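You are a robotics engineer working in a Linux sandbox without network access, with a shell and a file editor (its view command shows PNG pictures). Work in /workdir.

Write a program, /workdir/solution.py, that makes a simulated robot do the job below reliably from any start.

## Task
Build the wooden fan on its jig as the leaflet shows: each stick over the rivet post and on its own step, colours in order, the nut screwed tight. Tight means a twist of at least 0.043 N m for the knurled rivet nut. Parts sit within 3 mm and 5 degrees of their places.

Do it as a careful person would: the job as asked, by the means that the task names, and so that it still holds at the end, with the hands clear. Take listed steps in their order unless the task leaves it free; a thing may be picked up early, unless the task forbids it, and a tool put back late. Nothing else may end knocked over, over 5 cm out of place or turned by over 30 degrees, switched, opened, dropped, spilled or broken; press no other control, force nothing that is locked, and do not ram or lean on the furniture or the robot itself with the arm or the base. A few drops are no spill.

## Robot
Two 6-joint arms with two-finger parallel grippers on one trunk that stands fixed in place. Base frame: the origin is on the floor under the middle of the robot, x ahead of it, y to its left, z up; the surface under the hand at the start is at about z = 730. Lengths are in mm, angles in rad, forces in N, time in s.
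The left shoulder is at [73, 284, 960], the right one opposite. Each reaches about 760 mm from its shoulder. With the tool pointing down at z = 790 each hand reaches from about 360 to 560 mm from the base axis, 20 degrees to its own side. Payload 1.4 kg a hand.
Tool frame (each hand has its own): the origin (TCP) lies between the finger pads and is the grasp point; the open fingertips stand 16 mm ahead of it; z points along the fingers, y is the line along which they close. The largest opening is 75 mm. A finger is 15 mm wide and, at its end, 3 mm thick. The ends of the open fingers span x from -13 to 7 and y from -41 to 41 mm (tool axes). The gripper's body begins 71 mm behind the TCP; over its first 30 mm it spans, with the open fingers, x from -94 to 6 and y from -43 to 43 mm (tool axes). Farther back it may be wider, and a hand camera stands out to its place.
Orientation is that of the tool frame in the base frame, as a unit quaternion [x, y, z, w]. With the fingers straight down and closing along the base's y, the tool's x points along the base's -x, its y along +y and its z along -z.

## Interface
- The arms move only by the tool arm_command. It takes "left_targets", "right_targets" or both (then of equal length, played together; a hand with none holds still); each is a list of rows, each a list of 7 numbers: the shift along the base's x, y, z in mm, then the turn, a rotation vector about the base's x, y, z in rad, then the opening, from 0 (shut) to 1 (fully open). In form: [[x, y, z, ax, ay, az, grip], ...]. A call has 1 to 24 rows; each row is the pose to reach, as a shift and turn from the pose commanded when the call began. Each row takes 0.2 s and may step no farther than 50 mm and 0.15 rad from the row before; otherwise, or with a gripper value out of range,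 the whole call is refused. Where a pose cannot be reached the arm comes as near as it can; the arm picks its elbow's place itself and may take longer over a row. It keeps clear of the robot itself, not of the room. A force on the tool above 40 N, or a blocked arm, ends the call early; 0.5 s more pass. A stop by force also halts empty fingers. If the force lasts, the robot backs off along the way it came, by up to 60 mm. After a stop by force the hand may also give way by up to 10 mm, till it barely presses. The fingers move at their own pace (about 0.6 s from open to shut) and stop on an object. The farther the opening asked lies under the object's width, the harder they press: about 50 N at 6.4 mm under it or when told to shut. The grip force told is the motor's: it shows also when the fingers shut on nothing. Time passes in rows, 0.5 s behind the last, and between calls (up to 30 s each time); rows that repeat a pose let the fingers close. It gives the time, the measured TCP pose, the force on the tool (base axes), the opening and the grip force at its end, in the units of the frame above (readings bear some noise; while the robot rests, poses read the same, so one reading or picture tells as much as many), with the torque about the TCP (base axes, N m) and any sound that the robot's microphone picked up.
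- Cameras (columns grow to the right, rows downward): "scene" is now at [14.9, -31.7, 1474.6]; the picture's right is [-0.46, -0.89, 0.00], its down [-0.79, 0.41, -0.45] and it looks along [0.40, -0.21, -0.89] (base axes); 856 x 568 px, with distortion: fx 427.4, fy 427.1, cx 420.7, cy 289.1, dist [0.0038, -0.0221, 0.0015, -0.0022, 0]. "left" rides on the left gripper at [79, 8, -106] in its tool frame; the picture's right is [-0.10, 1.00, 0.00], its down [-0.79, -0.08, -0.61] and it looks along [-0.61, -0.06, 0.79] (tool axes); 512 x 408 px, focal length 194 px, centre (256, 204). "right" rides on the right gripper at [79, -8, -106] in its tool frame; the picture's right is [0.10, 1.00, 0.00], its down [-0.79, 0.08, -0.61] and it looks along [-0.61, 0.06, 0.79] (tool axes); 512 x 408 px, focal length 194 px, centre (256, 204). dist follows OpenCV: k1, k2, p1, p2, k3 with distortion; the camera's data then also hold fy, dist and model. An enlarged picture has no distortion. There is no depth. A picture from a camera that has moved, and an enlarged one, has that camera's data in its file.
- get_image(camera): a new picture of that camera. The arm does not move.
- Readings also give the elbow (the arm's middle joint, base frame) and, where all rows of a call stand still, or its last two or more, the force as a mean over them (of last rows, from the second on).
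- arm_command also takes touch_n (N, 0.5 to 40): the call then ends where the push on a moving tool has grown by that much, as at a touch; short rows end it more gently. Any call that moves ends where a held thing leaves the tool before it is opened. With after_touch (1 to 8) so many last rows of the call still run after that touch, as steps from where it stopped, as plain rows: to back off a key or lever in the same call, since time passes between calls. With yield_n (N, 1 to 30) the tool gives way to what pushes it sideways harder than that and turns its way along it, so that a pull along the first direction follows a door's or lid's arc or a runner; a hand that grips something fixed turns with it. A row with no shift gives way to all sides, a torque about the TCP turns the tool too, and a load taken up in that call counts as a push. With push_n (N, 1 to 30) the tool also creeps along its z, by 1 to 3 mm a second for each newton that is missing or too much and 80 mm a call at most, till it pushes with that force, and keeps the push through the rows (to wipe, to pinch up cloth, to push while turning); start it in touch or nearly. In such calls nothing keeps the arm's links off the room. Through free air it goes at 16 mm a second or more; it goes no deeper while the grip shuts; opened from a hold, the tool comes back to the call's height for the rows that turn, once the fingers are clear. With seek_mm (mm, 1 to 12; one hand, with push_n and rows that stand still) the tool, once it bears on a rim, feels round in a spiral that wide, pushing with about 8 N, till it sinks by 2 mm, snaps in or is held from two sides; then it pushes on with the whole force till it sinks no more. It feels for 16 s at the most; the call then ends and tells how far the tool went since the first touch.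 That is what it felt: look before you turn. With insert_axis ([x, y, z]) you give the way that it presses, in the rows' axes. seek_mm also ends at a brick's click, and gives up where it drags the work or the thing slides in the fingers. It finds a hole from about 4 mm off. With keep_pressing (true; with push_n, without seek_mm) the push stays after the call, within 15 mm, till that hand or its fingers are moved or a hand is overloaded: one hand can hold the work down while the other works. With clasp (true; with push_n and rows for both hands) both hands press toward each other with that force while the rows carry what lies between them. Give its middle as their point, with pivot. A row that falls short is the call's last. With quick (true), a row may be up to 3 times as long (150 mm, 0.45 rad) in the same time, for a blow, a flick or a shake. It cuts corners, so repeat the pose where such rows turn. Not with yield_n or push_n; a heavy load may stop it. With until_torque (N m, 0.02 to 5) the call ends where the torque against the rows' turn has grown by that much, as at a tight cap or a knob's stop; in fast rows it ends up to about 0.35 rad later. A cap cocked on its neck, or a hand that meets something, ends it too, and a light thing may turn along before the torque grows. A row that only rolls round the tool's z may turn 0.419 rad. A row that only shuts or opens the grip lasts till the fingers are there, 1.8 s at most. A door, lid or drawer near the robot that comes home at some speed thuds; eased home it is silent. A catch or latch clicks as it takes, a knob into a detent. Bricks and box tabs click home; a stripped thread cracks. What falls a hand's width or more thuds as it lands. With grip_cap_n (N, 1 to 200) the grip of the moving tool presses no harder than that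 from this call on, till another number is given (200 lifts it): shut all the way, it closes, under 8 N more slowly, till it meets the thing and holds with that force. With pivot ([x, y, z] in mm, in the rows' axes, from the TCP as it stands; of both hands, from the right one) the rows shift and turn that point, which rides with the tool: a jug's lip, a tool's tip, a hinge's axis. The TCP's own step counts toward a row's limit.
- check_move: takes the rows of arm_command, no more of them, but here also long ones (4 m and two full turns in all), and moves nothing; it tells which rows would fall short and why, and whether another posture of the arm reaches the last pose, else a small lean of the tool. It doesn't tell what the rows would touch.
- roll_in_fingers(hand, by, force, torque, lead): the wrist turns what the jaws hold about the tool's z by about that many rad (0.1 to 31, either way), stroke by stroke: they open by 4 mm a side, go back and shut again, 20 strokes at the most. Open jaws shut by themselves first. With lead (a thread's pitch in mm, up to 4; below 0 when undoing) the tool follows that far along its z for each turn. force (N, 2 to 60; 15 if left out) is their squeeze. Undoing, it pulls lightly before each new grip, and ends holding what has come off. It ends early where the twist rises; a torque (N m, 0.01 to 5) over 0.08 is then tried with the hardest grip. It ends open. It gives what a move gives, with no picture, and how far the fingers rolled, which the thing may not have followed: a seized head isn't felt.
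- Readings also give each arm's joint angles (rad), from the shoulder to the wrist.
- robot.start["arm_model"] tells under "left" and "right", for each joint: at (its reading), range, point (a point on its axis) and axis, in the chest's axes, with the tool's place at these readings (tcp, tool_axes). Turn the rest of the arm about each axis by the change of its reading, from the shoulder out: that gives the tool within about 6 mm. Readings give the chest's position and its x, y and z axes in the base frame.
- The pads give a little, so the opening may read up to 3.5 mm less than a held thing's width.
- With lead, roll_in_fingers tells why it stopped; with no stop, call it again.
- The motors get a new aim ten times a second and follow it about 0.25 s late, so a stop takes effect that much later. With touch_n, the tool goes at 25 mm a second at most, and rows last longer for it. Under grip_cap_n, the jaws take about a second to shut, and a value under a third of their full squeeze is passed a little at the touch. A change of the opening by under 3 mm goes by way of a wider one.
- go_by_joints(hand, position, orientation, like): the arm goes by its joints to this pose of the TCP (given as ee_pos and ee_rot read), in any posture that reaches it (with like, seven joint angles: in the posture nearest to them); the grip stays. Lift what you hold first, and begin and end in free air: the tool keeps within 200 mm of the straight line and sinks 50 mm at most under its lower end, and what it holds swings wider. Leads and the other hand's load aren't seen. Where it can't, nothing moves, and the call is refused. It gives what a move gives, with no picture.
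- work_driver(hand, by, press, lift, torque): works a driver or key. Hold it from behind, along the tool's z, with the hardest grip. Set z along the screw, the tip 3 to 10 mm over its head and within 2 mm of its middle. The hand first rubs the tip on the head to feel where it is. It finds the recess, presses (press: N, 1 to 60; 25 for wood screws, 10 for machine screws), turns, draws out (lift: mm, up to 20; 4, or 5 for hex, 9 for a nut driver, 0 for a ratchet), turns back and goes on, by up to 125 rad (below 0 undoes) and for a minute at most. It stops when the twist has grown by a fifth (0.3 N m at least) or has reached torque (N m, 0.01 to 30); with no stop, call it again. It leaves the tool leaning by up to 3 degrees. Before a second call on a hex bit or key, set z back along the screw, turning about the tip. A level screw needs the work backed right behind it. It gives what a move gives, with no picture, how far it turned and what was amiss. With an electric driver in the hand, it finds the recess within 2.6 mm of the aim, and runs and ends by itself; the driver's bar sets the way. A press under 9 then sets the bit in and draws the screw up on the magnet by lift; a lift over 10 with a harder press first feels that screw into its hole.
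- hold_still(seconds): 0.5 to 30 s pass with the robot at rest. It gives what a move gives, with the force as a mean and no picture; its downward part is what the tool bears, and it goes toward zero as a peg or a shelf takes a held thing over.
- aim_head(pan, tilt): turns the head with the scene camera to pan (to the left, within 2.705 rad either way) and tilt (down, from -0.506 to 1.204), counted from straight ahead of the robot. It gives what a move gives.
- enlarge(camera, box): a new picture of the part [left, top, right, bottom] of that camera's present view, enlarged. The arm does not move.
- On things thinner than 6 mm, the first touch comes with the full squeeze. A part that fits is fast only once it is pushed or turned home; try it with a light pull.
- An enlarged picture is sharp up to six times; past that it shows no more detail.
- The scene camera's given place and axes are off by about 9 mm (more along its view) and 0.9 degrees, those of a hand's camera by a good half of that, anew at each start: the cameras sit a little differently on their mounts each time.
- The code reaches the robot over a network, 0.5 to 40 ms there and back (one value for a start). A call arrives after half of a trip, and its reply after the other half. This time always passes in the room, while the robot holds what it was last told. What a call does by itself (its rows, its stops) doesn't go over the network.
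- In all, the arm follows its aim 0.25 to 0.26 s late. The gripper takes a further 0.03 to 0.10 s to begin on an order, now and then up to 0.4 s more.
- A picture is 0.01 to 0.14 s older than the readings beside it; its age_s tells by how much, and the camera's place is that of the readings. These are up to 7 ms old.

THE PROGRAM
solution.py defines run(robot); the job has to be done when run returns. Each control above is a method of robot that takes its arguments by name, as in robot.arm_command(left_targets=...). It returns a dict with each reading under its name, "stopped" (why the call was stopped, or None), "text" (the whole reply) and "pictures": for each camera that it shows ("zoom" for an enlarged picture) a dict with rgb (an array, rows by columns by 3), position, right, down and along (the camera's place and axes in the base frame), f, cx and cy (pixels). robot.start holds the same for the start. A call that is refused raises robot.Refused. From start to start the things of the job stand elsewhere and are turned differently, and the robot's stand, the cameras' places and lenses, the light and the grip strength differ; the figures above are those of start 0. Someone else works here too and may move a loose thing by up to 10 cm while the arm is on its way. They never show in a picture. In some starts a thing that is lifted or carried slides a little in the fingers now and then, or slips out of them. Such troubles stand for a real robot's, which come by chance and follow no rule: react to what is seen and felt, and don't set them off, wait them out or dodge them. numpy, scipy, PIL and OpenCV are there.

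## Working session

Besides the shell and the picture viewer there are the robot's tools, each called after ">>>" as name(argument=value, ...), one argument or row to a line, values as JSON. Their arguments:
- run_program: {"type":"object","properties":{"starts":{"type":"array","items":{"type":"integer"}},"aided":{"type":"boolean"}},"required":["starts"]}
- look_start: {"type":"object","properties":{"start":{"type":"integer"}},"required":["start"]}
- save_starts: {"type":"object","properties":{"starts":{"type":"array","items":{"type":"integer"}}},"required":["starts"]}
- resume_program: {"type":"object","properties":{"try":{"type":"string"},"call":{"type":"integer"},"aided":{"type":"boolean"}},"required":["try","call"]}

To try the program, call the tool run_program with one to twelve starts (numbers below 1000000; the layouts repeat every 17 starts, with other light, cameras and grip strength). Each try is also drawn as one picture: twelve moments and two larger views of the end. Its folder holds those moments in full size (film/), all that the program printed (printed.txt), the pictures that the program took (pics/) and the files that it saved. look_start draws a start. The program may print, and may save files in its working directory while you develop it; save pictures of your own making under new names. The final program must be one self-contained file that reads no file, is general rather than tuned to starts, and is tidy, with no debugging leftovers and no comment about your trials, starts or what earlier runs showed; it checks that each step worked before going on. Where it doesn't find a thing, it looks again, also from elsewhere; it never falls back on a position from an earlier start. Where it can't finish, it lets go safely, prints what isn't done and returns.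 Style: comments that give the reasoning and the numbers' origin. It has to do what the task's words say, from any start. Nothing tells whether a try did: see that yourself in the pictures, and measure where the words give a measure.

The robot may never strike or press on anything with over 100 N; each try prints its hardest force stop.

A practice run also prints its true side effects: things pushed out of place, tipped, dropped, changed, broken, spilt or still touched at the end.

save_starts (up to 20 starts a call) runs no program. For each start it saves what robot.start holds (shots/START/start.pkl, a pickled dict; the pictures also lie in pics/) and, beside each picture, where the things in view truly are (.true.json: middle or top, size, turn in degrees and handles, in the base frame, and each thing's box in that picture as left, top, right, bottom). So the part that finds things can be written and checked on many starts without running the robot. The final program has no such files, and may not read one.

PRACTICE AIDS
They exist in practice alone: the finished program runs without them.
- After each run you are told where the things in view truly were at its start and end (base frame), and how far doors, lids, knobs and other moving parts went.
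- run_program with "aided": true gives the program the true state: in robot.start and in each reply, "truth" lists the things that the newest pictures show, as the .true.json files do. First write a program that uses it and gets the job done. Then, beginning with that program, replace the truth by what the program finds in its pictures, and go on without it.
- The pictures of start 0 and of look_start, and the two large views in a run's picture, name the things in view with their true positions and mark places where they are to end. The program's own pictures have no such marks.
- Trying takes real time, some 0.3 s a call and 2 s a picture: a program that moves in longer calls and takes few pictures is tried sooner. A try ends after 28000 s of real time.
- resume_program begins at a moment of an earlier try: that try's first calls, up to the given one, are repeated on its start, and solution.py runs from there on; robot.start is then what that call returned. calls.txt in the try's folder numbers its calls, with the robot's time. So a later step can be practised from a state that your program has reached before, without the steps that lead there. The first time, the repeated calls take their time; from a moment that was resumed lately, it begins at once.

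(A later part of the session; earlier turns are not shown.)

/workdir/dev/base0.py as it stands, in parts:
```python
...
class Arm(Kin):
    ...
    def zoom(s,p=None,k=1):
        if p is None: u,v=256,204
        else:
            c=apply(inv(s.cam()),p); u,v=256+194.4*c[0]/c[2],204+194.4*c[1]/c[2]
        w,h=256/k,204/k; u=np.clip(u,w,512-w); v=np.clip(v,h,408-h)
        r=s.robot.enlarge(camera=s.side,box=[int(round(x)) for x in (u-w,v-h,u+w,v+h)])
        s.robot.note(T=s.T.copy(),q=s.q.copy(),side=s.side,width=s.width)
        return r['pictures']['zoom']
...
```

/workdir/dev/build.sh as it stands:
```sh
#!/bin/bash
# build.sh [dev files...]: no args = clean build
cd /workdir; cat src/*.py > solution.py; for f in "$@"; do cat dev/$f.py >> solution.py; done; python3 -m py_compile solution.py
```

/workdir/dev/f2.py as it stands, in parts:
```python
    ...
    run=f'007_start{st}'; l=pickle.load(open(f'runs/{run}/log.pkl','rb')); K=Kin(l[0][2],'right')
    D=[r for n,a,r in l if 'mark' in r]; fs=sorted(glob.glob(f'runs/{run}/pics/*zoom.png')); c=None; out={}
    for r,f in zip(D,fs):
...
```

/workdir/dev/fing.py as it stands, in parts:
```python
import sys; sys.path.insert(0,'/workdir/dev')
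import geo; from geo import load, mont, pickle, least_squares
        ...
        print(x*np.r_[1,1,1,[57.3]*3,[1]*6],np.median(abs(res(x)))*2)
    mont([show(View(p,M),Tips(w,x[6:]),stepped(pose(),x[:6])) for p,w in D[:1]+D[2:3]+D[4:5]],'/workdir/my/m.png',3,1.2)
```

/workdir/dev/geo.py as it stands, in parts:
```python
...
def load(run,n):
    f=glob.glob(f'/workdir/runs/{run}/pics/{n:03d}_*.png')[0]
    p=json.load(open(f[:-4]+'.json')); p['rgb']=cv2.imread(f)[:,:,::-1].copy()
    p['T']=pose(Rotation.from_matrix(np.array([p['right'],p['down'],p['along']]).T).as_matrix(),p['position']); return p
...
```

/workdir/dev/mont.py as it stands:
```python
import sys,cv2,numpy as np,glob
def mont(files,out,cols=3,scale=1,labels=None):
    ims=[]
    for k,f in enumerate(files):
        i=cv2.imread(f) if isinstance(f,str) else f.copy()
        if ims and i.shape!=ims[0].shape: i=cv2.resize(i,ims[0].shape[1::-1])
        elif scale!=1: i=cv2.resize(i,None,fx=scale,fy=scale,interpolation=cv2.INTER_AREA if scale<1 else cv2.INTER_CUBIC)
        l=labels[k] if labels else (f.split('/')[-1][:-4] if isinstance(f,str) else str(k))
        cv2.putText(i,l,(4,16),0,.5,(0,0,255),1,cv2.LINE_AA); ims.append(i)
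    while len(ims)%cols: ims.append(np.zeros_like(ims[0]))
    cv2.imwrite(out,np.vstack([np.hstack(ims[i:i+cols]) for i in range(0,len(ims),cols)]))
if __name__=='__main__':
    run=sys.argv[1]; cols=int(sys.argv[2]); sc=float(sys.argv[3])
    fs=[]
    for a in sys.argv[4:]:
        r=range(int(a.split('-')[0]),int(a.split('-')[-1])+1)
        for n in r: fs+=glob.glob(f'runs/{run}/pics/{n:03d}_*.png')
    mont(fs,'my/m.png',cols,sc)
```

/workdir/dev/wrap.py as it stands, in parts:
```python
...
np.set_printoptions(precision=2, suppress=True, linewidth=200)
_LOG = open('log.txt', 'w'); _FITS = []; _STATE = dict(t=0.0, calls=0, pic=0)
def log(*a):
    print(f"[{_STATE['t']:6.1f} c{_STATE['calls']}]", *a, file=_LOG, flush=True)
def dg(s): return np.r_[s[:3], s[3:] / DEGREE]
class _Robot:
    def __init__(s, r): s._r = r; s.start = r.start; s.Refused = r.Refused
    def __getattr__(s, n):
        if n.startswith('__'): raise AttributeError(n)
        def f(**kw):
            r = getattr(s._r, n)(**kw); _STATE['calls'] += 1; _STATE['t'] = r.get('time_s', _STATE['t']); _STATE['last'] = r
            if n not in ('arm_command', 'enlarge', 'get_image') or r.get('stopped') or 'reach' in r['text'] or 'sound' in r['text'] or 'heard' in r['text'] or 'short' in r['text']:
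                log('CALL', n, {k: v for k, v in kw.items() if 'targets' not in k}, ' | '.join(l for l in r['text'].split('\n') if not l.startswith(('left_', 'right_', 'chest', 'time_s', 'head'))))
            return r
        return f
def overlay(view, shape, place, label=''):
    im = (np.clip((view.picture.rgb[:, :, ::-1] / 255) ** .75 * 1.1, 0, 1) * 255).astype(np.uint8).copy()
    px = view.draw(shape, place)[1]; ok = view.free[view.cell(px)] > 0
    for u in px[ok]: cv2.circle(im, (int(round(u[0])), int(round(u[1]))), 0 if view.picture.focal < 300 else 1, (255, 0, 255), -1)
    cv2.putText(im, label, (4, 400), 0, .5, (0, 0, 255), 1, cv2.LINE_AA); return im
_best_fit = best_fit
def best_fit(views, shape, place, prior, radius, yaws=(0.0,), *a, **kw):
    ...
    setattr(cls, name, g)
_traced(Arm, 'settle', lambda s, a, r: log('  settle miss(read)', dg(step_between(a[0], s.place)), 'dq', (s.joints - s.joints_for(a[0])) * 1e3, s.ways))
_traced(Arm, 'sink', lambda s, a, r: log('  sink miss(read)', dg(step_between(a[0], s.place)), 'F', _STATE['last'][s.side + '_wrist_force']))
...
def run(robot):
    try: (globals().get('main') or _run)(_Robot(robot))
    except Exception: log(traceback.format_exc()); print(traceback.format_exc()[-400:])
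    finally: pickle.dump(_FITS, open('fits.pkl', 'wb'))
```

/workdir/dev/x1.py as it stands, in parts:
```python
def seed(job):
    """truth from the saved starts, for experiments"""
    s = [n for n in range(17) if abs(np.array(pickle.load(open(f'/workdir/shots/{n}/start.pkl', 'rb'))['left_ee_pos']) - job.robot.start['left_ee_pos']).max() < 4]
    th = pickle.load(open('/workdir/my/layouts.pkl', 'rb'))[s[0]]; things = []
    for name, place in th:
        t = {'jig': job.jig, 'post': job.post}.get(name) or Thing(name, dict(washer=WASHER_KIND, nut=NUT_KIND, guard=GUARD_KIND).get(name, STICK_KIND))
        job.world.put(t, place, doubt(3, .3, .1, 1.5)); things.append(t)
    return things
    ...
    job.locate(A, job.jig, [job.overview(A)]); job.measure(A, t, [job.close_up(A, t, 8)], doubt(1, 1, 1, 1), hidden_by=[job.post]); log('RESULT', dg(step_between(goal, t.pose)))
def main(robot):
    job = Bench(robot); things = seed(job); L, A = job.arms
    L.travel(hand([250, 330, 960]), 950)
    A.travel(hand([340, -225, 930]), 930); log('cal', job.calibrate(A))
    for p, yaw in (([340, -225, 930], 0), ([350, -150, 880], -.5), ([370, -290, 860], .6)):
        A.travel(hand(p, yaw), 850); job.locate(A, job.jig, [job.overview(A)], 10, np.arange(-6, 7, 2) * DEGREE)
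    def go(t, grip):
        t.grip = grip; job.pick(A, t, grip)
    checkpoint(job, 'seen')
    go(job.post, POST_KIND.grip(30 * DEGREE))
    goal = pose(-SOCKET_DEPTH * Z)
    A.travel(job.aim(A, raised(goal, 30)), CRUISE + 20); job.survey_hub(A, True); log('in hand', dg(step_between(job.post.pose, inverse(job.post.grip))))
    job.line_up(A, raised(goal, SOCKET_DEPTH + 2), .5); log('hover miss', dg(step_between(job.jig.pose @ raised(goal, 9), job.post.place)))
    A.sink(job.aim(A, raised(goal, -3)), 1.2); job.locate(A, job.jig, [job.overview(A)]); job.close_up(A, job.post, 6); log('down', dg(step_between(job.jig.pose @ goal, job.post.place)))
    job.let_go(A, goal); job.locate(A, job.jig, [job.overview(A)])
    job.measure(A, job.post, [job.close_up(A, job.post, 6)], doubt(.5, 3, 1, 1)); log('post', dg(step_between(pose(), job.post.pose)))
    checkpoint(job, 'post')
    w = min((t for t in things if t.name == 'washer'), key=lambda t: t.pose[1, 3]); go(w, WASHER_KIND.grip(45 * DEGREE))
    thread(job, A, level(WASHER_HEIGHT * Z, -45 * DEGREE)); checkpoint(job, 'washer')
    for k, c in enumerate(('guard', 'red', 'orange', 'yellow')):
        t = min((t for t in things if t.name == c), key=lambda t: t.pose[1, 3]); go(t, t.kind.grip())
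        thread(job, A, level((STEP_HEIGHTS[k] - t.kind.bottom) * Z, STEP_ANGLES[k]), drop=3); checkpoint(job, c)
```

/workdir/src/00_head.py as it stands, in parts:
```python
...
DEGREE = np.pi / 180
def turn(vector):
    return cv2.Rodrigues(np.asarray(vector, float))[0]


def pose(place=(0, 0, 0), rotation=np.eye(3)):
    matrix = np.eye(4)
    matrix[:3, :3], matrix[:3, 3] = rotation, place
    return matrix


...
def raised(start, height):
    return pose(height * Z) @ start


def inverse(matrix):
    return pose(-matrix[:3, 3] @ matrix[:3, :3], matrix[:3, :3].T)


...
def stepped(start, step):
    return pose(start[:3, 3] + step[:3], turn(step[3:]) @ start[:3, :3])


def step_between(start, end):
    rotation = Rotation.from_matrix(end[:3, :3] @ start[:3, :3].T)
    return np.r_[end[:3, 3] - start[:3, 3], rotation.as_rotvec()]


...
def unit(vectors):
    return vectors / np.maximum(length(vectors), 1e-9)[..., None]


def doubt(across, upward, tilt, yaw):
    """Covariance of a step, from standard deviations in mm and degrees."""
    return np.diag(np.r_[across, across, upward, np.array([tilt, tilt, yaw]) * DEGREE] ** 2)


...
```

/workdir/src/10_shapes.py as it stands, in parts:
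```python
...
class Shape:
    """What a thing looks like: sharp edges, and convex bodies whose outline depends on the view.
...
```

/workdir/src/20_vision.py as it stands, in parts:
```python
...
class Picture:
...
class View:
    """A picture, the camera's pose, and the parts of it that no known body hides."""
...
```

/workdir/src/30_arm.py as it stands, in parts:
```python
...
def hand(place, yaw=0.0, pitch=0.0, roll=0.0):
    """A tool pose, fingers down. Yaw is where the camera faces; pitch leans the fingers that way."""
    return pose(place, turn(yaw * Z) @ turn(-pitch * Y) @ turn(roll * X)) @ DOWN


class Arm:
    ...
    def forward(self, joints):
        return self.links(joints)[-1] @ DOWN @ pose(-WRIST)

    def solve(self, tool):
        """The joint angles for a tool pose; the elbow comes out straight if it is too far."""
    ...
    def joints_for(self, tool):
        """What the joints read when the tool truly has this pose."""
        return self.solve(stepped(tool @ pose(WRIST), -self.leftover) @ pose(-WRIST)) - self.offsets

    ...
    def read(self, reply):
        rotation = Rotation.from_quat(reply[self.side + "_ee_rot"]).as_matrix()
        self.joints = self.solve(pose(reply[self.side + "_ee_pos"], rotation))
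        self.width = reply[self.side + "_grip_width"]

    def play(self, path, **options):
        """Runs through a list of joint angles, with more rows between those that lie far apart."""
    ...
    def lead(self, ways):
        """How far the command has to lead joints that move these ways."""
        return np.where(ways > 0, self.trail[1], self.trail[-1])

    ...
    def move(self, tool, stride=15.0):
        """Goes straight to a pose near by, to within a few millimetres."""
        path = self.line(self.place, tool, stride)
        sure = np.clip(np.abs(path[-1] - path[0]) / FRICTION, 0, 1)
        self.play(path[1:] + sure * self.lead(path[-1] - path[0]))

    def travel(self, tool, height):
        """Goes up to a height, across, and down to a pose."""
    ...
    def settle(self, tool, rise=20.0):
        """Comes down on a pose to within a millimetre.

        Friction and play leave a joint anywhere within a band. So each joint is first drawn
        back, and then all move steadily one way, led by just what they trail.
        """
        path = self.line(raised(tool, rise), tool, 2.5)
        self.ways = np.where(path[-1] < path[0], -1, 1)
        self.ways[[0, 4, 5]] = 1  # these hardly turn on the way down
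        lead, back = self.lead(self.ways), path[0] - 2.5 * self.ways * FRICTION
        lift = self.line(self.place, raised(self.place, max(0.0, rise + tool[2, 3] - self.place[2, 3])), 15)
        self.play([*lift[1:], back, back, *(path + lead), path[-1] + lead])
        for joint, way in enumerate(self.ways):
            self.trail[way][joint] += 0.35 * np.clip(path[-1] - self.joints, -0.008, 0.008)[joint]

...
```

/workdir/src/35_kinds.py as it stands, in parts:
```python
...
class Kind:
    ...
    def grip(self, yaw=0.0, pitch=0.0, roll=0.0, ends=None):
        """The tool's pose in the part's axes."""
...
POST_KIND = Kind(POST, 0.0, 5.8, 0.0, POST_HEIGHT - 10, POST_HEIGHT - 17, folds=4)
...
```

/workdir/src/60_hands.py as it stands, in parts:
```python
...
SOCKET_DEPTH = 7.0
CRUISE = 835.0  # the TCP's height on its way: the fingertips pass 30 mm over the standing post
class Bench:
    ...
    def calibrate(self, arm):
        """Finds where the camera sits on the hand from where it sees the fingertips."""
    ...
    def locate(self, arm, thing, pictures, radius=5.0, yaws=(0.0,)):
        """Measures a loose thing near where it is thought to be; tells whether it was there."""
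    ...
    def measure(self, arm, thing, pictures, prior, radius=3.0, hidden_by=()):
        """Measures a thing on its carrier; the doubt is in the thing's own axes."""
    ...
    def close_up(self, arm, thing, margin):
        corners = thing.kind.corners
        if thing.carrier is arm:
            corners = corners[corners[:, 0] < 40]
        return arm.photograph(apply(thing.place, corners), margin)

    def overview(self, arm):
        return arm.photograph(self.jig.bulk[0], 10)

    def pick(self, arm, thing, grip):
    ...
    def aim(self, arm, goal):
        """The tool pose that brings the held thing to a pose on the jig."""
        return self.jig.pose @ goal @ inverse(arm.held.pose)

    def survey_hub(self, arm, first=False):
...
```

View /workdir/runs/010_start0/film.png

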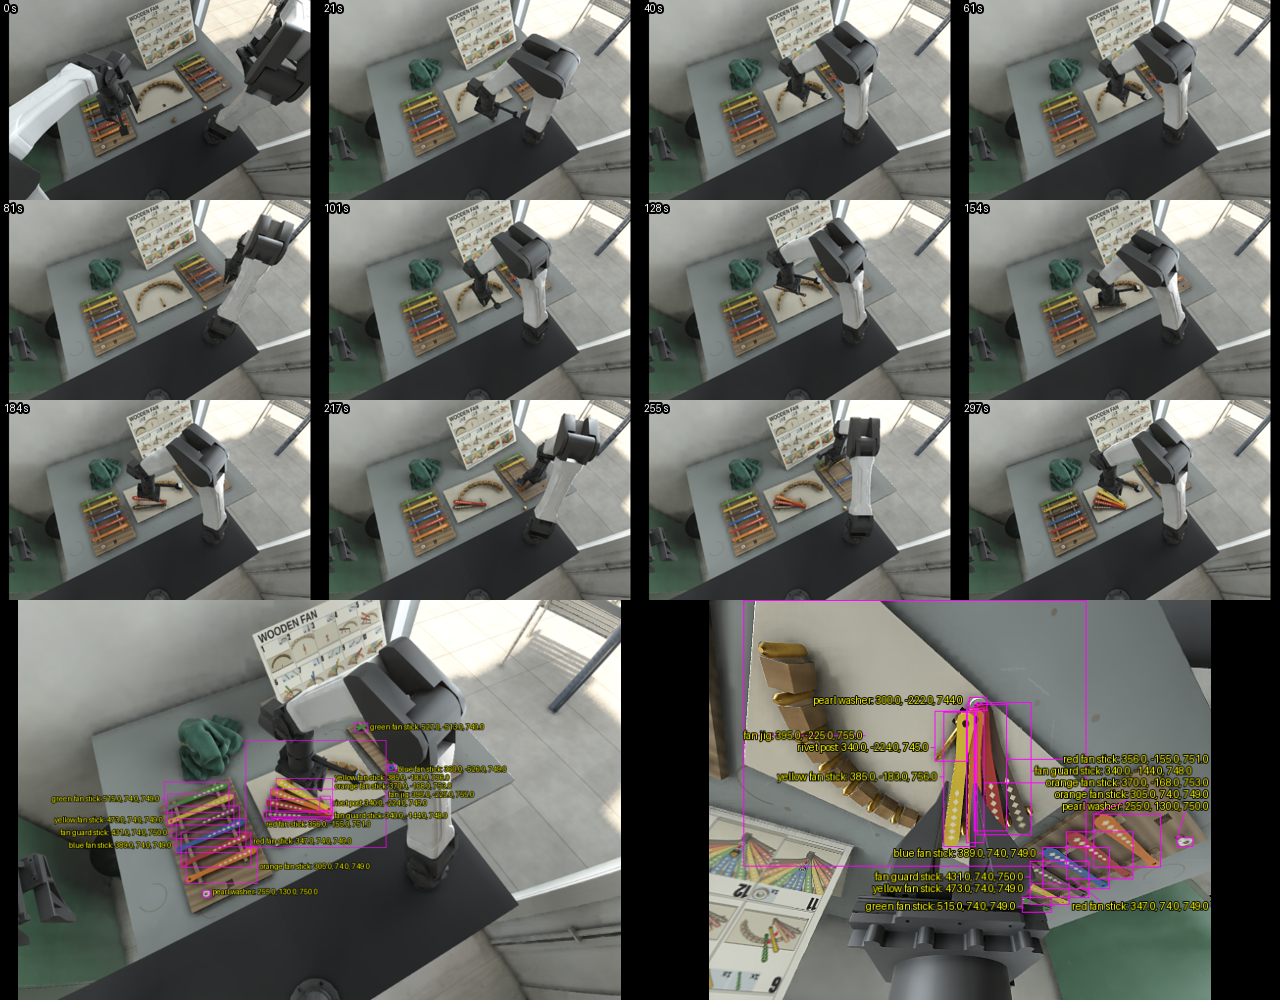

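```bash
cd /workdir; head -12 runs/010_start0/calls.txt; ls runs/010_start0/pics | grep png | head -20 | tr '\n' ' '; cat > dev/v.py <<'E'
"""viewer: v.py RUN cols scale items...   items: c43 (picture of call 43), c40-50, f12 (fit overlay), f12-15"""
import sys, glob, json, pickle, re, os
sys.path.insert(0, '/workdir/dev')
from mont import mont
exec(''.join(open(f).read() for f in sorted(glob.glob('/workdir/src/*.py'))))
np.set_printoptions(precision=2, suppress=True, linewidth=200)
src = open('/workdir/dev/wrap.py').read(); exec(src[src.index('def overlay'):src.index('_best_fit =')]); exec(src[src.index('def dg'):src.index('class _Robot')])
class Run:
    def __init__(s, name):
        s.dir = glob.glob(f'/workdir/runs/{name}')[0]
        s.fits = pickle.load(open(s.dir + '/fits.pkl', 'rb')) if os.path.exists(s.dir + '/fits.pkl') else []
        fs = sorted(glob.glob(s.dir + '/pics/*zoom.png'), key=lambda f: int(f.split('/')[-1].split('_')[0]))
        calls = [int(l.split()[0].rstrip(':.')) for l in open(s.dir + '/calls.txt') if 'enlarge' in l]
        s.files = dict(zip(calls[::-1], fs[::-1]))
    def picture(s, call):
        f = s.files[call]; d = json.load(open(f[:-4] + '.json')); d['rgb'] = cv2.imread(f)[:, :, ::-1].copy(); return Picture(d)
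    def fit(s, n):
        d = s.fits[n]; vs = []
        for num, cam, free in d['views']:
            v = View(s.picture(num), cam); v.free = np.unpackbits(free).reshape(v.free.shape); vs.append(v)
        return vs, (Shape(d['shape']) if d['name'] == 'other' else globals()[d['name'] + '_KIND'].shape), d
if __name__ == '__main__':
    ims, lab = [], []; r = Run(sys.argv[1])
    for a in sys.argv[4:]:
        if a[0] not in 'cf': r = Run(a); continue
        lo, hi = int(a[1:].split('-')[0]), int(a[1:].split('-')[-1])
        for n in range(lo, hi + 1):
            if a[0] == 'c':
                if n in r.files: ims.append((np.clip((cv2.imread(r.files[n]) / 255) ** .75 * 1.1, 0, 1) * 255).astype(np.uint8)); lab.append(f'c{n}')
            else:
                vs, sh, d = r.fit(n); ims.append(overlay(vs[0], sh, stepped(d['place'], d['step']), f"{d['name']} q={d['q']:.2f}")); lab.append(f"f{n} c{d['views'][0][0]}")
    mont(ims, '/workdir/my/m.png', int(sys.argv[2]), float(sys.argv[3]), lab)
E
python3 dev/v.py 010_start0 4 0.8 f4 f8 f10 f21 f22 c45 f25 c63
```

```text
1 3.7 s arm_command
2 7.2 s arm_command
3 7.2 s enlarge
4 8.7 s arm_command
5 8.7 s enlarge
6 11.2 s arm_command
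7 11.2 s enlarge
8 15.1 s arm_command
9 15.1 s enlarge
10 17.6 s arm_command
11 17.6 s enlarge
12 21.1 s arm_command
000_left.png 000_right.png 000_scene.png 004_zoom.png 006_zoom.png 008_zoom.png 011_zoom.png 013_zoom.png 016_zoom.png 018_zoom.png 021_zoom.png 023_zoom.png 028_zoom.png 029_zoom.png 032_zoom.png 033_zoom.png 035_zoom.png 036_zoom.png 039_zoom.png 040_zoom.png 
```

View /workdir/my/m.png

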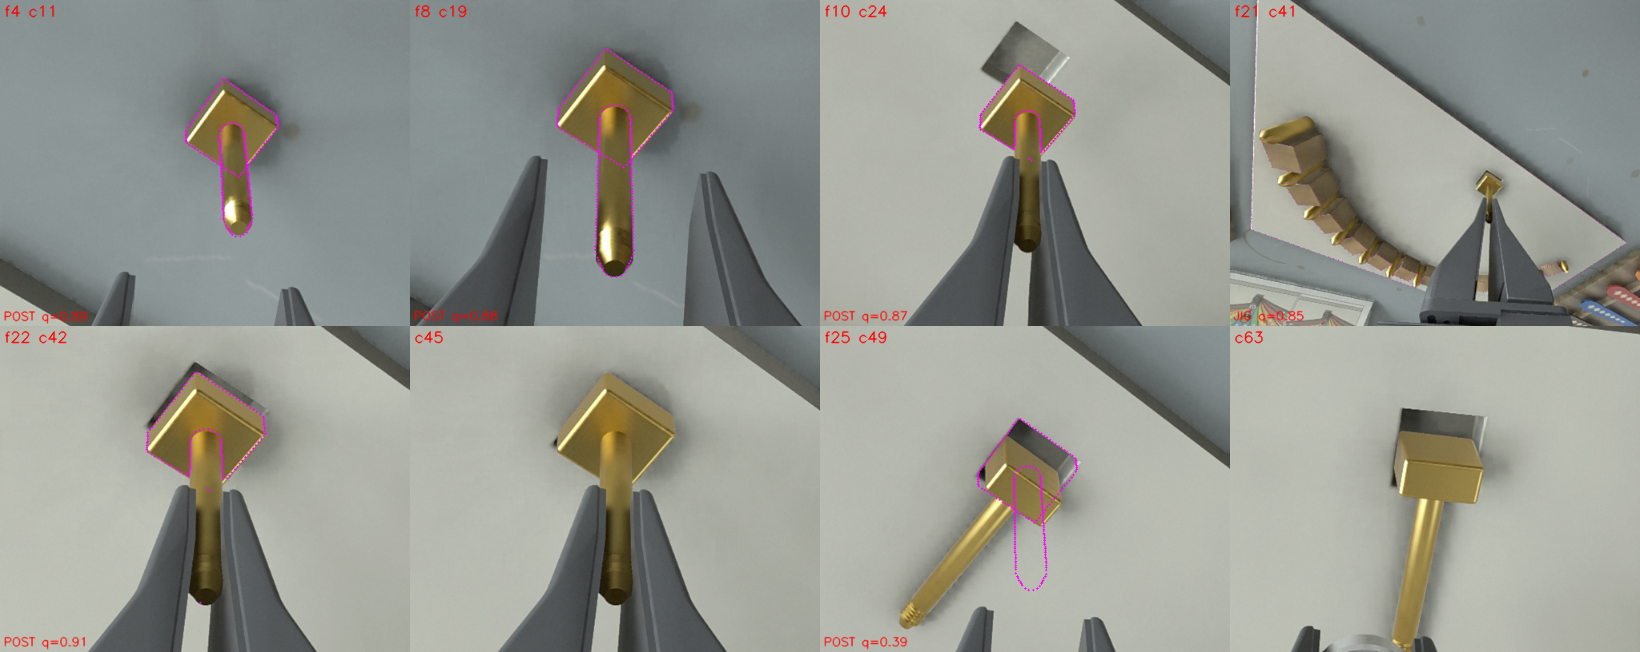

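```bash
cd /workdir; grep -v -e learn -e 'fit.*JIG' runs/010_start0/log.txt | cut -c1-140 | sed -n '72,140p' | grep -v 'fit.*r=[367] '; python3 dev/v.py 010_start0 4 0.8 f45 f46 c92-99
```

```text
[ 116.7 c87]   settle miss(read) [ 1.36 -1.15  1.21 -0.   -0.36 -0.  ] dq [-1.93 -1.02 -3.71 -0.72  3.14  1.89] [ 1  1  1 -1  1  1]
[ 120.5 c89]   settle miss(read) [ 0.06  0.17  0.23 -0.13 -0.19 -0.05] dq [ 0.48 -4.25  6.58 -6.4  -0.3  -1.3 ] [ 1  1  1 -1  1  1]
[ 121.7 c91]   fingers 0 -> 10.9 50.5
[ 129.8 c97] post [-0.13  0.12 -6.97  0.96  0.96 -0.21]
[ 129.8 c97] in hand [ 0.82 -0.1  -0.28 -0.14 -0.2  -0.  ]
[ 133.4 c98]   settle miss(read) [-1.12 -0.16 -1.05 -0.23  0.39  0.14] dq [ 1.64  5.65 -1.87  4.1  -0.29  0.91] [ 1  1  1 -1  1  1]
[ 137.0 c101]   settle miss(read) [-1.46 -0.31 -0.02  0.03  0.16  0.01] dq [ 0.41 -2.62  4.24  0.63  1.84 -0.16] [ 1  1  1 -1  1  1]
[ 140.7 c104]   settle miss(read) [ 0.77 -0.73 -0.69 -0.01  0.11 -0.21] dq [-3.93  4.48 -3.14  0.51  0.73  0.33] [ 1  1  1 -1  1  1]
[ 144.3 c107]   settle miss(read) [-0.18  0.05 -0.88 -0.04  0.1  -0.04] dq [ 0.21  3.34 -0.31 -1.19  0.25 -0.88] [ 1  1  1 -1  1  1]
[ 147.9 c110]   settle miss(read) [-0.16  0.21  0.13 -0.26 -0.06 -0.  ] dq [ 3.19  0.85 -1.12  1.43 -4.52 -3.22] [ 1  1  1 -1  1  1]
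[ 147.9 c112] hover miss [-0.13  0.32  0.08 -0.23 -0.13  0.07]
[ 150.8 c113]   sink miss(read) [-1.28 -0.02 -0.78 -0.21  0.03  0.16] F [-0.5, -0.6, 1.0]
[ 150.8 c115] threaded [-1.14 -0.31 -0.55 -0.24 -0.04  0.11]
[ 153.8 c116]   sink miss(read) [-1.56 -0.72  1.54 -0.38  0.15  0.27] F [-0.4, -0.3, 2.0]
[ 153.8 c118] down [-1.19 -1.01  1.97 -0.33  0.18  0.36]
[ 153.8 c118] let_go right 
[ 155.1 c119]   fingers 19.0 -> 18.7 0.1
[ 157.0 c122] RESULT [-0.68  1.73  1.4  -1.46  0.67 -0.44]
[ 157.0 c122] CHECKPOINT guard
[ 157.0 c122] pick right red 
[ 164.2 c125]   fit68 STICK q=1.00 n=284 r=19 [-6.91 -1.62  0.7  -0.49  0.31  0.64] 0.11s
[ 167.6 c126]   settle miss(read) [ 1.11 -0.6   0.8  -0.08 -0.26 -0.01] dq [-0.27 -1.5  -1.46 -1.63  1.29  0.14] [ 1  1  1 -1  1  1]
[ 167.6 c127]   fit69 STICK q=0.97 n=259 r=8 [-0.2   1.86 -0.8  -0.03 -0.1   0.4 ] 0.04s
[ 171.2 c128]   settle miss(read) [ 1.25 -0.5   0.61 -0.24 -0.31  0.04] dq [ 0.9  -2.71  1.14 -5.21 -0.48 -0.2 ] [ 1  1  1 -1  1  1]
[ 172.4 c130]   fingers 0 -> 10.7 49.9
[ 180.0 c136] post [-0.13  0.12 -6.97  0.96  0.96 -0.21]
[ 180.0 c136] in hand [ 0.1  -0.17 -0.26 -0.19 -0.16 -0.06]
[ 183.5 c137]   settle miss(read) [-1.34 -1.37 -0.08 -0.02  0.27 -0.13] dq [-3.12 -1.57  3.53  2.52  1.79  0.88] [ 1  1  1 -1  1  1]
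[ 187.2 c140]   settle miss(read) [-0.08  0.7  -1.77  0.17 -0.1   0.17] dq [ 1.42  2.37  4.47 -9.7   1.87  1.52] [ 1  1  1 -1  1  1]
[ 190.8 c143]   settle miss(read) [ 0.14  0.23  0.73 -0.2   0.05 -0.11] dq [ 1.62  1.13 -4.71  5.88 -2.8  -3.59] [ 1  1  1 -1  1  1]
[ 190.8 c145] hover miss [ 0.32 -0.03  0.62 -0.25 -0.02 -0.07]
[ 193.6 c146]   sink miss(read) [ 0.26 -0.31 -0.07 -0.25 -0.02  0.03] F [0.4, -0.2, 1.3]
[ 193.6 c148] threaded [ 0.26 -0.07  0.07 -0.23 -0.01  0.04]
[ 196.2 c149]   sink miss(read) [-2.42 -0.88  2.83 -0.27  0.5   0.04] F [-0.7, 0.0, 4.8]
[ 196.2 c151] down [-2.31 -1.04  3.58 -0.16  0.6   0.08]
[ 196.2 c151] let_go right 
[ 197.5 c152]   fingers 19.0 -> 18.7 0.5
[ 199.4 c155] RESULT [-0.71  1.68  1.45 -1.17  0.89 -0.66]
[ 199.4 c155] CHECKPOINT red
[ 199.4 c155] pick right orange 
[ 206.1 c158]   fit86 STICK q=0.99 n=284 r=18 [-6.57 -3.24  0.84 -0.58  0.32  0.37] 0.11s
[ 209.5 c159]   settle miss(read) [ 0.29 -0.07  0.58  0.14  0.1   0.21] dq [ 0.48  1.7  -5.67  6.93  0.54  3.07] [ 1  1  1 -1  1  1]
[ 209.5 c160]   fit87 STICK q=0.99 n=252 r=8 [-0.66  0.72 -0.69 -0.   -0.06  0.5 ] 0.04s
[ 213.1 c161]   settle miss(read) [-0.84 -1.58 -0.29  0.18 -0.05 -0.18] dq [-6.85  3.1  -3.2   1.57  2.99  3.78] [ 1  1  1 -1  1  1]
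[ 216.7 c163]   settle miss(read) [-0.34  0.29 -0.76 -0.25 -0.05  0.12] dq [ 1.49 -1.85  6.55 -8.32 -2.67  0.61] [ 1  1  1 -1  1  1]
[ 218.1 c165]   fingers 0 -> 10.9 49.7
```

View /workdir/my/m.png

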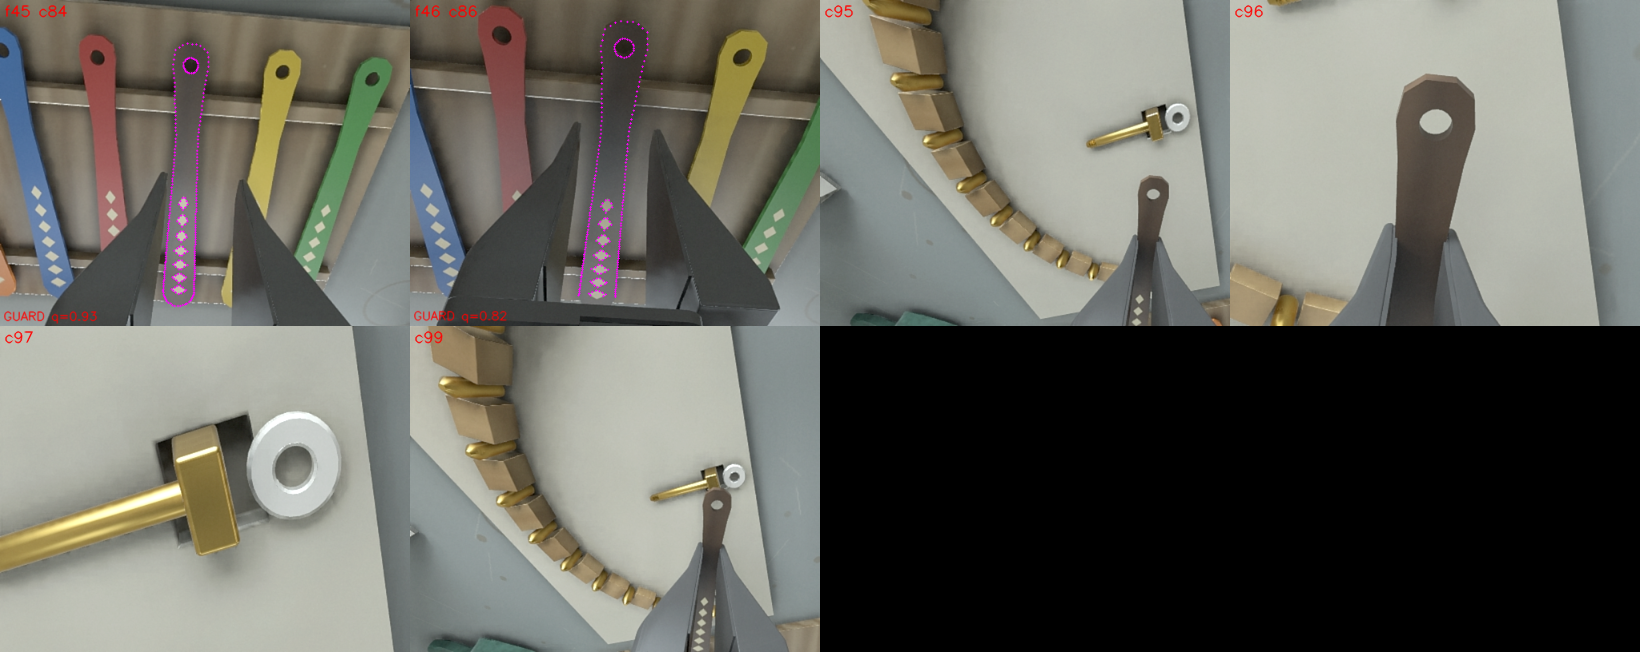

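```bash
cd /workdir
python3 - <<'E'
s=open('/workdir/dev/wrap.py').read()
s=s.replace("""(s.joints - s.joints_for(a[0])) * 1e3, s.ways))""","""(s.joints - s.joints_for(a[0])) * 1e3, s.ways) or _PECKS.append((s.side, s.joints, s.solve(s.sent), s.joints_for(a[0]), s.ways, s.joints_for(raised(a[0], 20)))))""").replace("_FITS = [];","_FITS = []; _PECKS = [];").replace("open('fits.pkl', 'wb'))","open('fits.pkl', 'wb')); pickle.dump(_PECKS, open('pecks.pkl', 'wb'))")
open('/workdir/dev/wrap.py','w').write(s)
s=open('/workdir/dev/x1.py').read()
open('/workdir/dev/x0.py','w').write(s[:s.index('def main')]+'''
def prologue(robot):
    job = Bench(robot); things = seed(job); L, A = job.arms
    L.travel(hand([250, 330, 960]), 950)
    A.travel(hand([340, -225, 930]), 930); log('cal', job.calibrate(A))
    for p, yaw in (([340, -225, 930], 0), ([350, -150, 880], -.5), ([370, -290, 860], .6)):
        A.travel(hand(p, yaw), 850); job.locate(A, job.jig, [job.overview(A)], 10, np.arange(-6, 7, 2) * DEGREE)
    return job, things, A
def resync(A, tool):
    q = A.joints_for(tool); T = A.forward(q)
    A.read(A.robot.go_by_joints(hand=A.side, position=T[:3, 3].tolist(), orientation=Rotation.from_matrix(T[:3, :3]).as_quat().tolist())); A.sent = T
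''')
s=open('/workdir/src/30_arm.py').read()
s=s.replace("+= 0.35 *","+= 0.25 *")
open('/workdir/src/30_arm.py','w').write(s)
E
cat > dev/x2.py <<'E'
def main(robot):
    job, things, A = prologue(robot); P = job.post; rng = np.random.default_rng()
    P.grip = POST_KIND.grip(30 * DEGREE); job.pick(A, P, P.grip)
    goal = pose(-SOCKET_DEPTH * Z)
    def state(tag):
        job.locate(A, job.jig, [job.overview(A)]); job.measure(A, P, [job.close_up(A, P, 6)], doubt(.5, 1, 1, .5))
        log('STATE', tag, dg(step_between(job.jig.pose @ goal, P.place)), 'hand', dg(step_between(P.pose, inverse(P.grip))), 'jig', job.jig.pose[:2, 3], _STATE['last']['right_wrist_force'])
    A.travel(job.aim(A, raised(goal, 30)), CRUISE + 20); job.survey_hub(A, True)
    for method in 'ABABABAB':
        off = np.r_[rng.uniform(-1, 1, 2), 0]
        A.settle(job.aim(A, raised(goal, SOCKET_DEPTH + 3))); job.survey_hub(A)
        if method == 'A':
            A.settle(job.aim(A, pose(off + Z))); state('hover')
            r = robot.arm_command(right_targets=[[0] * 7] * 3, push_n=8, seek_mm=4); log(r['text'][-300:].replace('\n', '|')); A.read(r); state('A')
            A.read(robot.arm_command(right_targets=[[0, 0, z, 0, 0, 0, 0] for z in (6, 12, 20, 30)])); resync(A, raised(A.place, 5))
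        else:
            c = np.array([-1., 1, 0]); corner = 7.85 * c
            def at(tilt, inward, z): return job.aim(A, pose(off + corner - inward * c + z * Z, turn(tilt * DEGREE * np.cross(Z, unit(c)))) @ pose(-corner))
            A.move(at(12, 2, 15)); A.settle(at(12, 2, 2)); job.survey_hub(A)
            A.settle(at(12, 2, -1)); state('tilted')
            path = [A.joints_for(p) for p in [at(12, 2, -1), at(12, 0, -1.5), at(12, -2, -2), at(12, -3, -2.5)] + [at(t, -3, -3 - (12 - t) / 4) for t in range(11, -1, -1)] + [at(0, -2, -7), at(0, 0, -9)]]
            ways, rows = A.ways, []
            for a, b in zip(path, path[1:]):
                ways = np.where(np.abs(b - a) > .001, np.sign(b - a), ways); rows.append(b + A.lead(ways))
            A.play(rows); state('B'); A.move(raised(A.place, 25), 5)
        job.survey_hub(A, True)
E
dev/build.sh wrap x0 x2
```

```text
(no output)
```

>>> run_program(
  starts=[0,17],
)

```text
start 0: the program ran to its end; ended at 44 s after 30 calls; force stops 0; side effects: fn post is still touched; picture: runs/011_start0/film.png
truly, at the start (base frame, mm): fan jig middle [395.0, -225.0, 755.0], turned -90.0 degrees; rivet post middle [223.0, -229.0, 756.0], turned 2.0 degrees; pearl washer middle [255.0, 130.0, 750.0], turned -90.0 degrees; pearl washer middle [272.0, -588.0, 750.0], turned -86.0 degrees; fan guard stick middle [443.0, -520.0, 750.0], turned -86.0 degrees; red fan stick middle [347.0, 74.0, 749.0], turned -90.0 degrees; orange fan stick middle [318.0, -529.0, 749.0], turned -86.0 degrees; yellow fan stick middle [473.0, 74.0, 749.0], turned -90.0 degrees; green fan stick middle [527.0, -513.0, 749.0], turned -86.0 degrees; blue fan stick middle [389.0, 74.0, 749.0], turned -90.0 degrees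; blue fan stick middle [360.0, -526.0, 749.0], turned -86.0 degrees; green fan stick middle [515.0, 74.0, 749.0], turned -90.0 degrees; yellow fan stick middle [485.0, -517.0, 749.0], turned -86.0 degrees; orange fan stick middle [305.0, 74.0, 749.0], turned -90.0 degrees; red fan stick middle [401.0, -523.0, 749.0], turned -86.0 degrees; fan guard stick middle [431.0, 74.0, 750.0], turned -90.0 degrees
truly, at the end (base frame, mm): fan jig middle [395.0, -225.0, 755.0], turned -90.0 degrees; rivet post middle [315.0, -225.0, 771.0], turned 0.0 degrees; pearl washer middle [255.0, 130.0, 750.0], turned -90.0 degrees; fan guard stick middle [443.0, -520.0, 750.0], turned -86.0 degrees; red fan stick middle [347.0, 74.0, 749.0], turned -90.0 degrees; orange fan stick middle [318.0, -529.0, 749.0], turned -86.0 degrees; yellow fan stick middle [473.0, 74.0, 749.0], turned -90.0 degrees; green fan stick middle [527.0, -513.0, 749.0], turned -86.0 degrees; blue fan stick middle [389.0, 74.0, 749.0], turned -90.0 degrees; blue fan stick middle [360.0, -526.0, 749.0], turned -86.0 degrees; green fan stick middle [515.0, 74.0, 749.0], turned -90.0 degrees; yellow fan stick middle [485.0, -517.0, 749.0], turned -86.0 degrees; orange fan stick middle [305.0, 74.0, 749.0], turned -90.0 degrees; red fan stick middle [401.0, -523.0, 749.0], turned -86.0 degrees; fan guard stick middle [431.0, 74.0, 750.0], turned -90.0 degrees; knurled rivet nut middle [207.0, -411.0, 737.0], turned 161.0 degrees
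   log('STATE', tag, dg(step_between(job.jig.pose @ goal, P.place)), 'hand', dg(step_between(P.pose, inverse(P.grip))), 'jig', job.jig.pose[:2, 3], _STATE['last']['right_wrist_force'])
                                                                                                                                                     ~~~~~~~~~~~~~~^^^^^^^^^^^^^^^^^^^^^
KeyError: 'right_wrist_force'

start 17: the program ran to its end; ended at 0 s after 0 calls; force stops 0; side effects: none; picture: runs/011_start17/film.png
truly, at the start (base frame, mm): fan jig middle [395.0, -225.0, 755.0], turned -90.0 degrees; rivet post middle [223.0, -229.0, 756.0], turned 2.0 degrees; pearl washer middle [255.0, 130.0, 750.0], turned -90.0 degrees; pearl washer middle [272.0, -588.0, 750.0], turned -86.0 degrees; fan guard stick middle [443.0, -520.0, 750.0], turned -86.0 degrees; red fan stick middle [347.0, 74.0, 749.0], turned -90.0 degrees; orange fan stick middle [318.0, -529.0, 749.0], turned -86.0 degrees; yellow fan stick middle [473.0, 74.0, 749.0], turned -90.0 degrees; green fan stick middle [527.0, -513.0, 749.0], turned -86.0 degrees; blue fan stick middle [389.0, 74.0, 749.0], turned -90.0 degrees; blue fan stick middle [360.0, -526.0, 749.0], turned -86.0 degrees; green fan stick middle [515.0, 74.0, 749.0], turned -90.0 degrees; yellow fan stick middle [485.0, -517.0, 749.0], turned -86.0 degrees; orange fan stick middle [305.0, 74.0, 749.0], turned -90.0 degrees; red fan stick middle [401.0, -523.0, 749.0], turned -86.0 degrees; fan guard stick middle [431.0, 74.0, 750.0], turned -90.0 degrees
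truly, at the end (base frame, mm): fan jig middle [395.0, -225.0, 755.0], turned -90.0 degrees; rivet post middle [223.0, -229.0, 756.0], turned 2.0 degrees; pearl washer middle [255.0, 130.0, 750.0], turned -90.0 degrees; pearl washer middle [272.0, -588.0, 750.0], turned -86.0 degrees; fan guard stick middle [443.0, -520.0, 750.0], turned -86.0 degrees; red fan stick middle [347.0, 74.0, 749.0], turned -90.0 degrees; orange fan stick middle [318.0, -529.0, 749.0], turned -86.0 degrees; yellow fan stick middle [473.0, 74.0, 749.0], turned -90.0 degrees; green fan stick middle [527.0, -513.0, 749.0], turned -86.0 degrees; blue fan stick middle [389.0, 74.0, 749.0], turned -90.0 degrees; blue fan stick middle [360.0, -526.0, 749.0], turned -86.0 degrees; green fan stick middle [515.0, 74.0, 749.0], turned -90.0 degrees; yellow fan stick middle [485.0, -517.0, 749.0], turned -86.0 degrees; orange fan stick middle [305.0, 74.0, 749.0], turned -90.0 degrees; red fan stick middle [401.0, -523.0, 749.0], turned -86.0 degrees; fan guard stick middle [431.0, 74.0, 750.0], turned -90.0 degrees
                 ~~~~~~~~^^^^^^^
  File "solution.py", line 853, in prologue
    job = Bench(robot); things = seed(job); L, A = job.arms
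                                 ~~~~^^^^^
  File "solution.py", line 833, in seed
    th = pickle.load(open('/workdir/my/layouts.pkl', 'rb'))[s[0]]; things = []
                                                            ~^^^
IndexError: list index out of range
```

```bash
cd /workdir; for r in runs/011*; do echo $r; grep -e STATE -e CALL -e TROUBLE -e Error $r/log.txt | cut -c1-260; done
```

```text
runs/011_start0
    log('STATE', tag, dg(step_between(job.jig.pose @ goal, P.place)), 'hand', dg(step_between(P.pose, inverse(P.grip))), 'jig', job.jig.pose[:2, 3], _STATE['last']['right_wrist_force'])
KeyError: 'right_wrist_force'
runs/011_start17
IndexError: list index out of range
```

```bash
cd /workdir; python3 - <<'E'
s=open('dev/x0.py').read()
import re
s=re.sub(r"    s = \[n for n in range\(17\).*\n","    s = [globals().get('LAYOUT', 0)]\n",s); open('dev/x0.py','w').write(s)
s=open('dev/wrap.py').read()
s=s.replace("_STATE['last'] = r","_STATE['last'] = r if 'right_wrist_force' in r else _STATE.get('last')").replace("print(traceback.format_exc()[-400:])","print(traceback.format_exc()[-150:])")
open('dev/wrap.py','w').write(s)
E
dev/build.sh wrap x0 x2
```

```text
(no output)
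```

>>> run_program(
  starts=[0],
)

```text
start 0: the program ran to its end; ended at 216 s after 140 calls; force stops 0; side effects: fn post is still touched; picture: runs/012_start0/film.png
truly, at the start (base frame, mm): fan jig middle [395.0, -225.0, 755.0], turned -90.0 degrees; rivet post middle [223.0, -229.0, 756.0], turned 2.0 degrees; pearl washer middle [255.0, 130.0, 750.0], turned -90.0 degrees; pearl washer middle [272.0, -588.0, 750.0], turned -86.0 degrees; fan guard stick middle [443.0, -520.0, 750.0], turned -86.0 degrees; red fan stick middle [347.0, 74.0, 749.0], turned -90.0 degrees; orange fan stick middle [318.0, -529.0, 749.0], turned -86.0 degrees; yellow fan stick middle [473.0, 74.0, 749.0], turned -90.0 degrees; green fan stick middle [527.0, -513.0, 749.0], turned -86.0 degrees; blue fan stick middle [389.0, 74.0, 749.0], turned -90.0 degrees; blue fan stick middle [360.0, -526.0, 749.0], turned -86.0 degrees; green fan stick middle [515.0, 74.0, 749.0], turned -90.0 degrees; yellow fan stick middle [485.0, -517.0, 749.0], turned -86.0 degrees; orange fan stick middle [305.0, 74.0, 749.0], turned -90.0 degrees; red fan stick middle [401.0, -523.0, 749.0], turned -86.0 degrees; fan guard stick middle [431.0, 74.0, 750.0], turned -90.0 degrees
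truly, at the end (base frame, mm): fan jig middle [395.0, -225.0, 755.0], turned -90.0 degrees; rivet post middle [316.0, -228.0, 791.0], turned 0.0 degrees; pearl washer middle [255.0, 130.0, 750.0], turned -90.0 degrees; fan guard stick middle [443.0, -520.0, 750.0], turned -86.0 degrees; red fan stick middle [347.0, 74.0, 749.0], turned -90.0 degrees; orange fan stick middle [318.0, -529.0, 749.0], turned -86.0 degrees; yellow fan stick middle [473.0, 74.0, 749.0], turned -90.0 degrees; green fan stick middle [527.0, -513.0, 749.0], turned -86.0 degrees; blue fan stick middle [389.0, 74.0, 749.0], turned -90.0 degrees; blue fan stick middle [360.0, -526.0, 749.0], turned -86.0 degrees; green fan stick middle [515.0, 74.0, 749.0], turned -90.0 degrees; yellow fan stick middle [485.0, -517.0, 749.0], turned -86.0 degrees; orange fan stick middle [305.0, 74.0, 749.0], turned -90.0 degrees; red fan stick middle [401.0, -523.0, 749.0], turned -86.0 degrees; fan guard stick middle [431.0, 74.0, 750.0], turned -90.0 degrees; knurled rivet nut middle [207.0, -411.0, 737.0], turned 161.0 degrees
```

```bash
cd /workdir; for r in runs/012*; do echo $r; grep -e STATE -e CALL -e TROUBLE -e Error $r/log.txt | cut -c1-300; done
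```

```text
runs/012_start0
[  43.8 c30] STATE hover [ 0.89  1.5   8.19 -0.25  0.61 -0.09] hand [ 0.92 -0.19  1.28 -0.5  -0.51  0.57] jig [ 311.84 -225.95] [1.1, 0.5, 2.0]
[  61.8 c33] STATE A [ 0.7   0.82 -2.64 -0.32  0.97  0.55] hand [ 0.92 -0.19  1.28 -0.5  -0.51  0.57] jig [ 311.86 -226.22] [1.3, 0.2, 9.8]
[  64.0 c35] CALL go_by_joints {'hand': 'right', 'position': [313.4110127465271, -223.5961840877969, 798.6731583119761], 'orientation': [-0.28908384647498003, 0.9572776507839302, 0.0010002901262110041, 0.007002030883477001]} 
[  75.7 c47] STATE tilted [ 1.44 -1.75  9.44 -8.82 -7.86 -0.04] hand [ 0.92 -0.22  1.37 -0.54 -1.35  0.2 ] jig [ 311.09 -224.81] [0.4, 0.0, 1.5]
[  79.8 c50] STATE B [-1.78 -0.24  5.68 -1.44  0.46  0.42] hand [ 0.81 -0.2   1.54 -0.61 -1.7   0.28] jig [ 311.31 -226.11] [-2.7, 0.5, 6.4]
[  88.8 c59] STATE hover [ 0.25  0.86  6.84 -0.22  0.28  0.02] hand [ 1.08 -0.16  0.69 -0.84 -2.    0.81] jig [ 310.22 -225.12] [0.1, -0.3, 1.4]
[ 106.2 c62] STATE A [-1.61  0.39  5.06 -0.76  2.07  1.13] hand [ 0.81 -0.21  1.2  -0.72 -2.43  0.79] jig [ 310.82 -226.24] [-1.2, 0.5, 9.8]
[ 108.4 c64] CALL go_by_joints {'hand': 'right', 'position': [312.11232298260717, -225.19584576026386, 803.088593679886], 'orientation': [-0.29089674997738524, 0.9566604458019162, 0.005997871133554321, 0.011995742267108683]} 
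[ 120.1 c76] STATE tilted [ 1.09 -1.69  7.74 -8.38 -7.96 -0.01] hand [ 0.65 -0.24  1.37 -0.64 -2.88  0.84] jig [ 309.85 -225.06] [-0.6, -0.4, 1.7]
[ 124.2 c79] STATE B [ 2.4   2.03  1.4  -0.41 -0.79  0.09] hand [ 2.29 -0.36  4.48 -0.81 -2.64  0.88] jig [ 310.   -226.04] [-2.2, -0.2, 0.1]
[ 133.2 c88] STATE hover [ 0.27  0.32  7.52 -0.11 -0.04  0.02] hand [-0.34 -0.14  3.09 -0.48 -2.76  1.12] jig [ 309.45 -225.25] [-0.6, -0.9, 0.3]
[ 151.0 c91] STATE A [ 1.98  1.44  1.82 -0.39 -0.34  0.96] hand [ 1.61 -0.28  5.91 -0.87 -2.53  1.07] jig [ 309.83 -226.56] [-0.3, 0.8, 9.0]
[ 153.2 c93] CALL go_by_joints {'hand': 'right', 'position': [310.51233303886625, -225.69583033182332, 796.1020490940145], 'orientation': [-0.28712305860156734, 0.957410338263763, 0.0050021438780761, 0.030012863268456588]} 
[ 165.1 c105] STATE tilted [ 2.3  -1.75  7.96 -8.35 -7.95  0.08] hand [-0.72 -0.17  3.76 -0.29 -2.78  1.07] jig [ 309.43 -225.09] [0.6, 0.0, 2.0]
[ 169.2 c108] STATE B [ 2.5  -1.27  6.9  -1.14 -0.15  0.44] hand [-0.41 -0.2   3.08 -0.3  -2.95  1.15] jig [ 309.31 -226.42] [-2.4, -0.5, 9.4]
[ 178.2 c117] STATE hover [ 0.97  0.23  8.   -0.27 -0.01  0.02] hand [-0.3  -0.16  2.8  -0.47 -3.07  1.11] jig [ 308.51 -225.12] [0.0, -0.4, 2.6]
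[ 196.0 c120] STATE A [ 2.26  1.67  1.16 -0.25  0.34  1.01] hand [ 1.61 -0.33  5.61 -0.7  -3.05  1.15] jig [ 308.79 -226.6 ] [-1.1, 0.8, 10.5]
[ 198.3 c122] CALL go_by_joints {'hand': 'right', 'position': [309.81217292070465, -225.69590611839965, 798.1155746748195], 'orientation': [-0.28713627850389956, 0.957454419958996, 0.007003323865948776, 0.028013295463794986]} 
[ 210.3 c134] STATE tilted [ 2.82 -2.92  7.72 -8.53 -7.72  0.09] hand [-0.92 -0.17  3.79 -0.42 -3.32  1.25] jig [ 308.49 -225.76] [-0.5, 0.3, 3.4]
[ 214.4 c137] STATE B [ 2.73 -1.82  6.84 -0.85 -0.34  0.34] hand [-0.68 -0.2   3.27 -0.26 -3.46  1.42] jig [ 308.57 -226.53] [-2.3, 0.0, 9.0]
```

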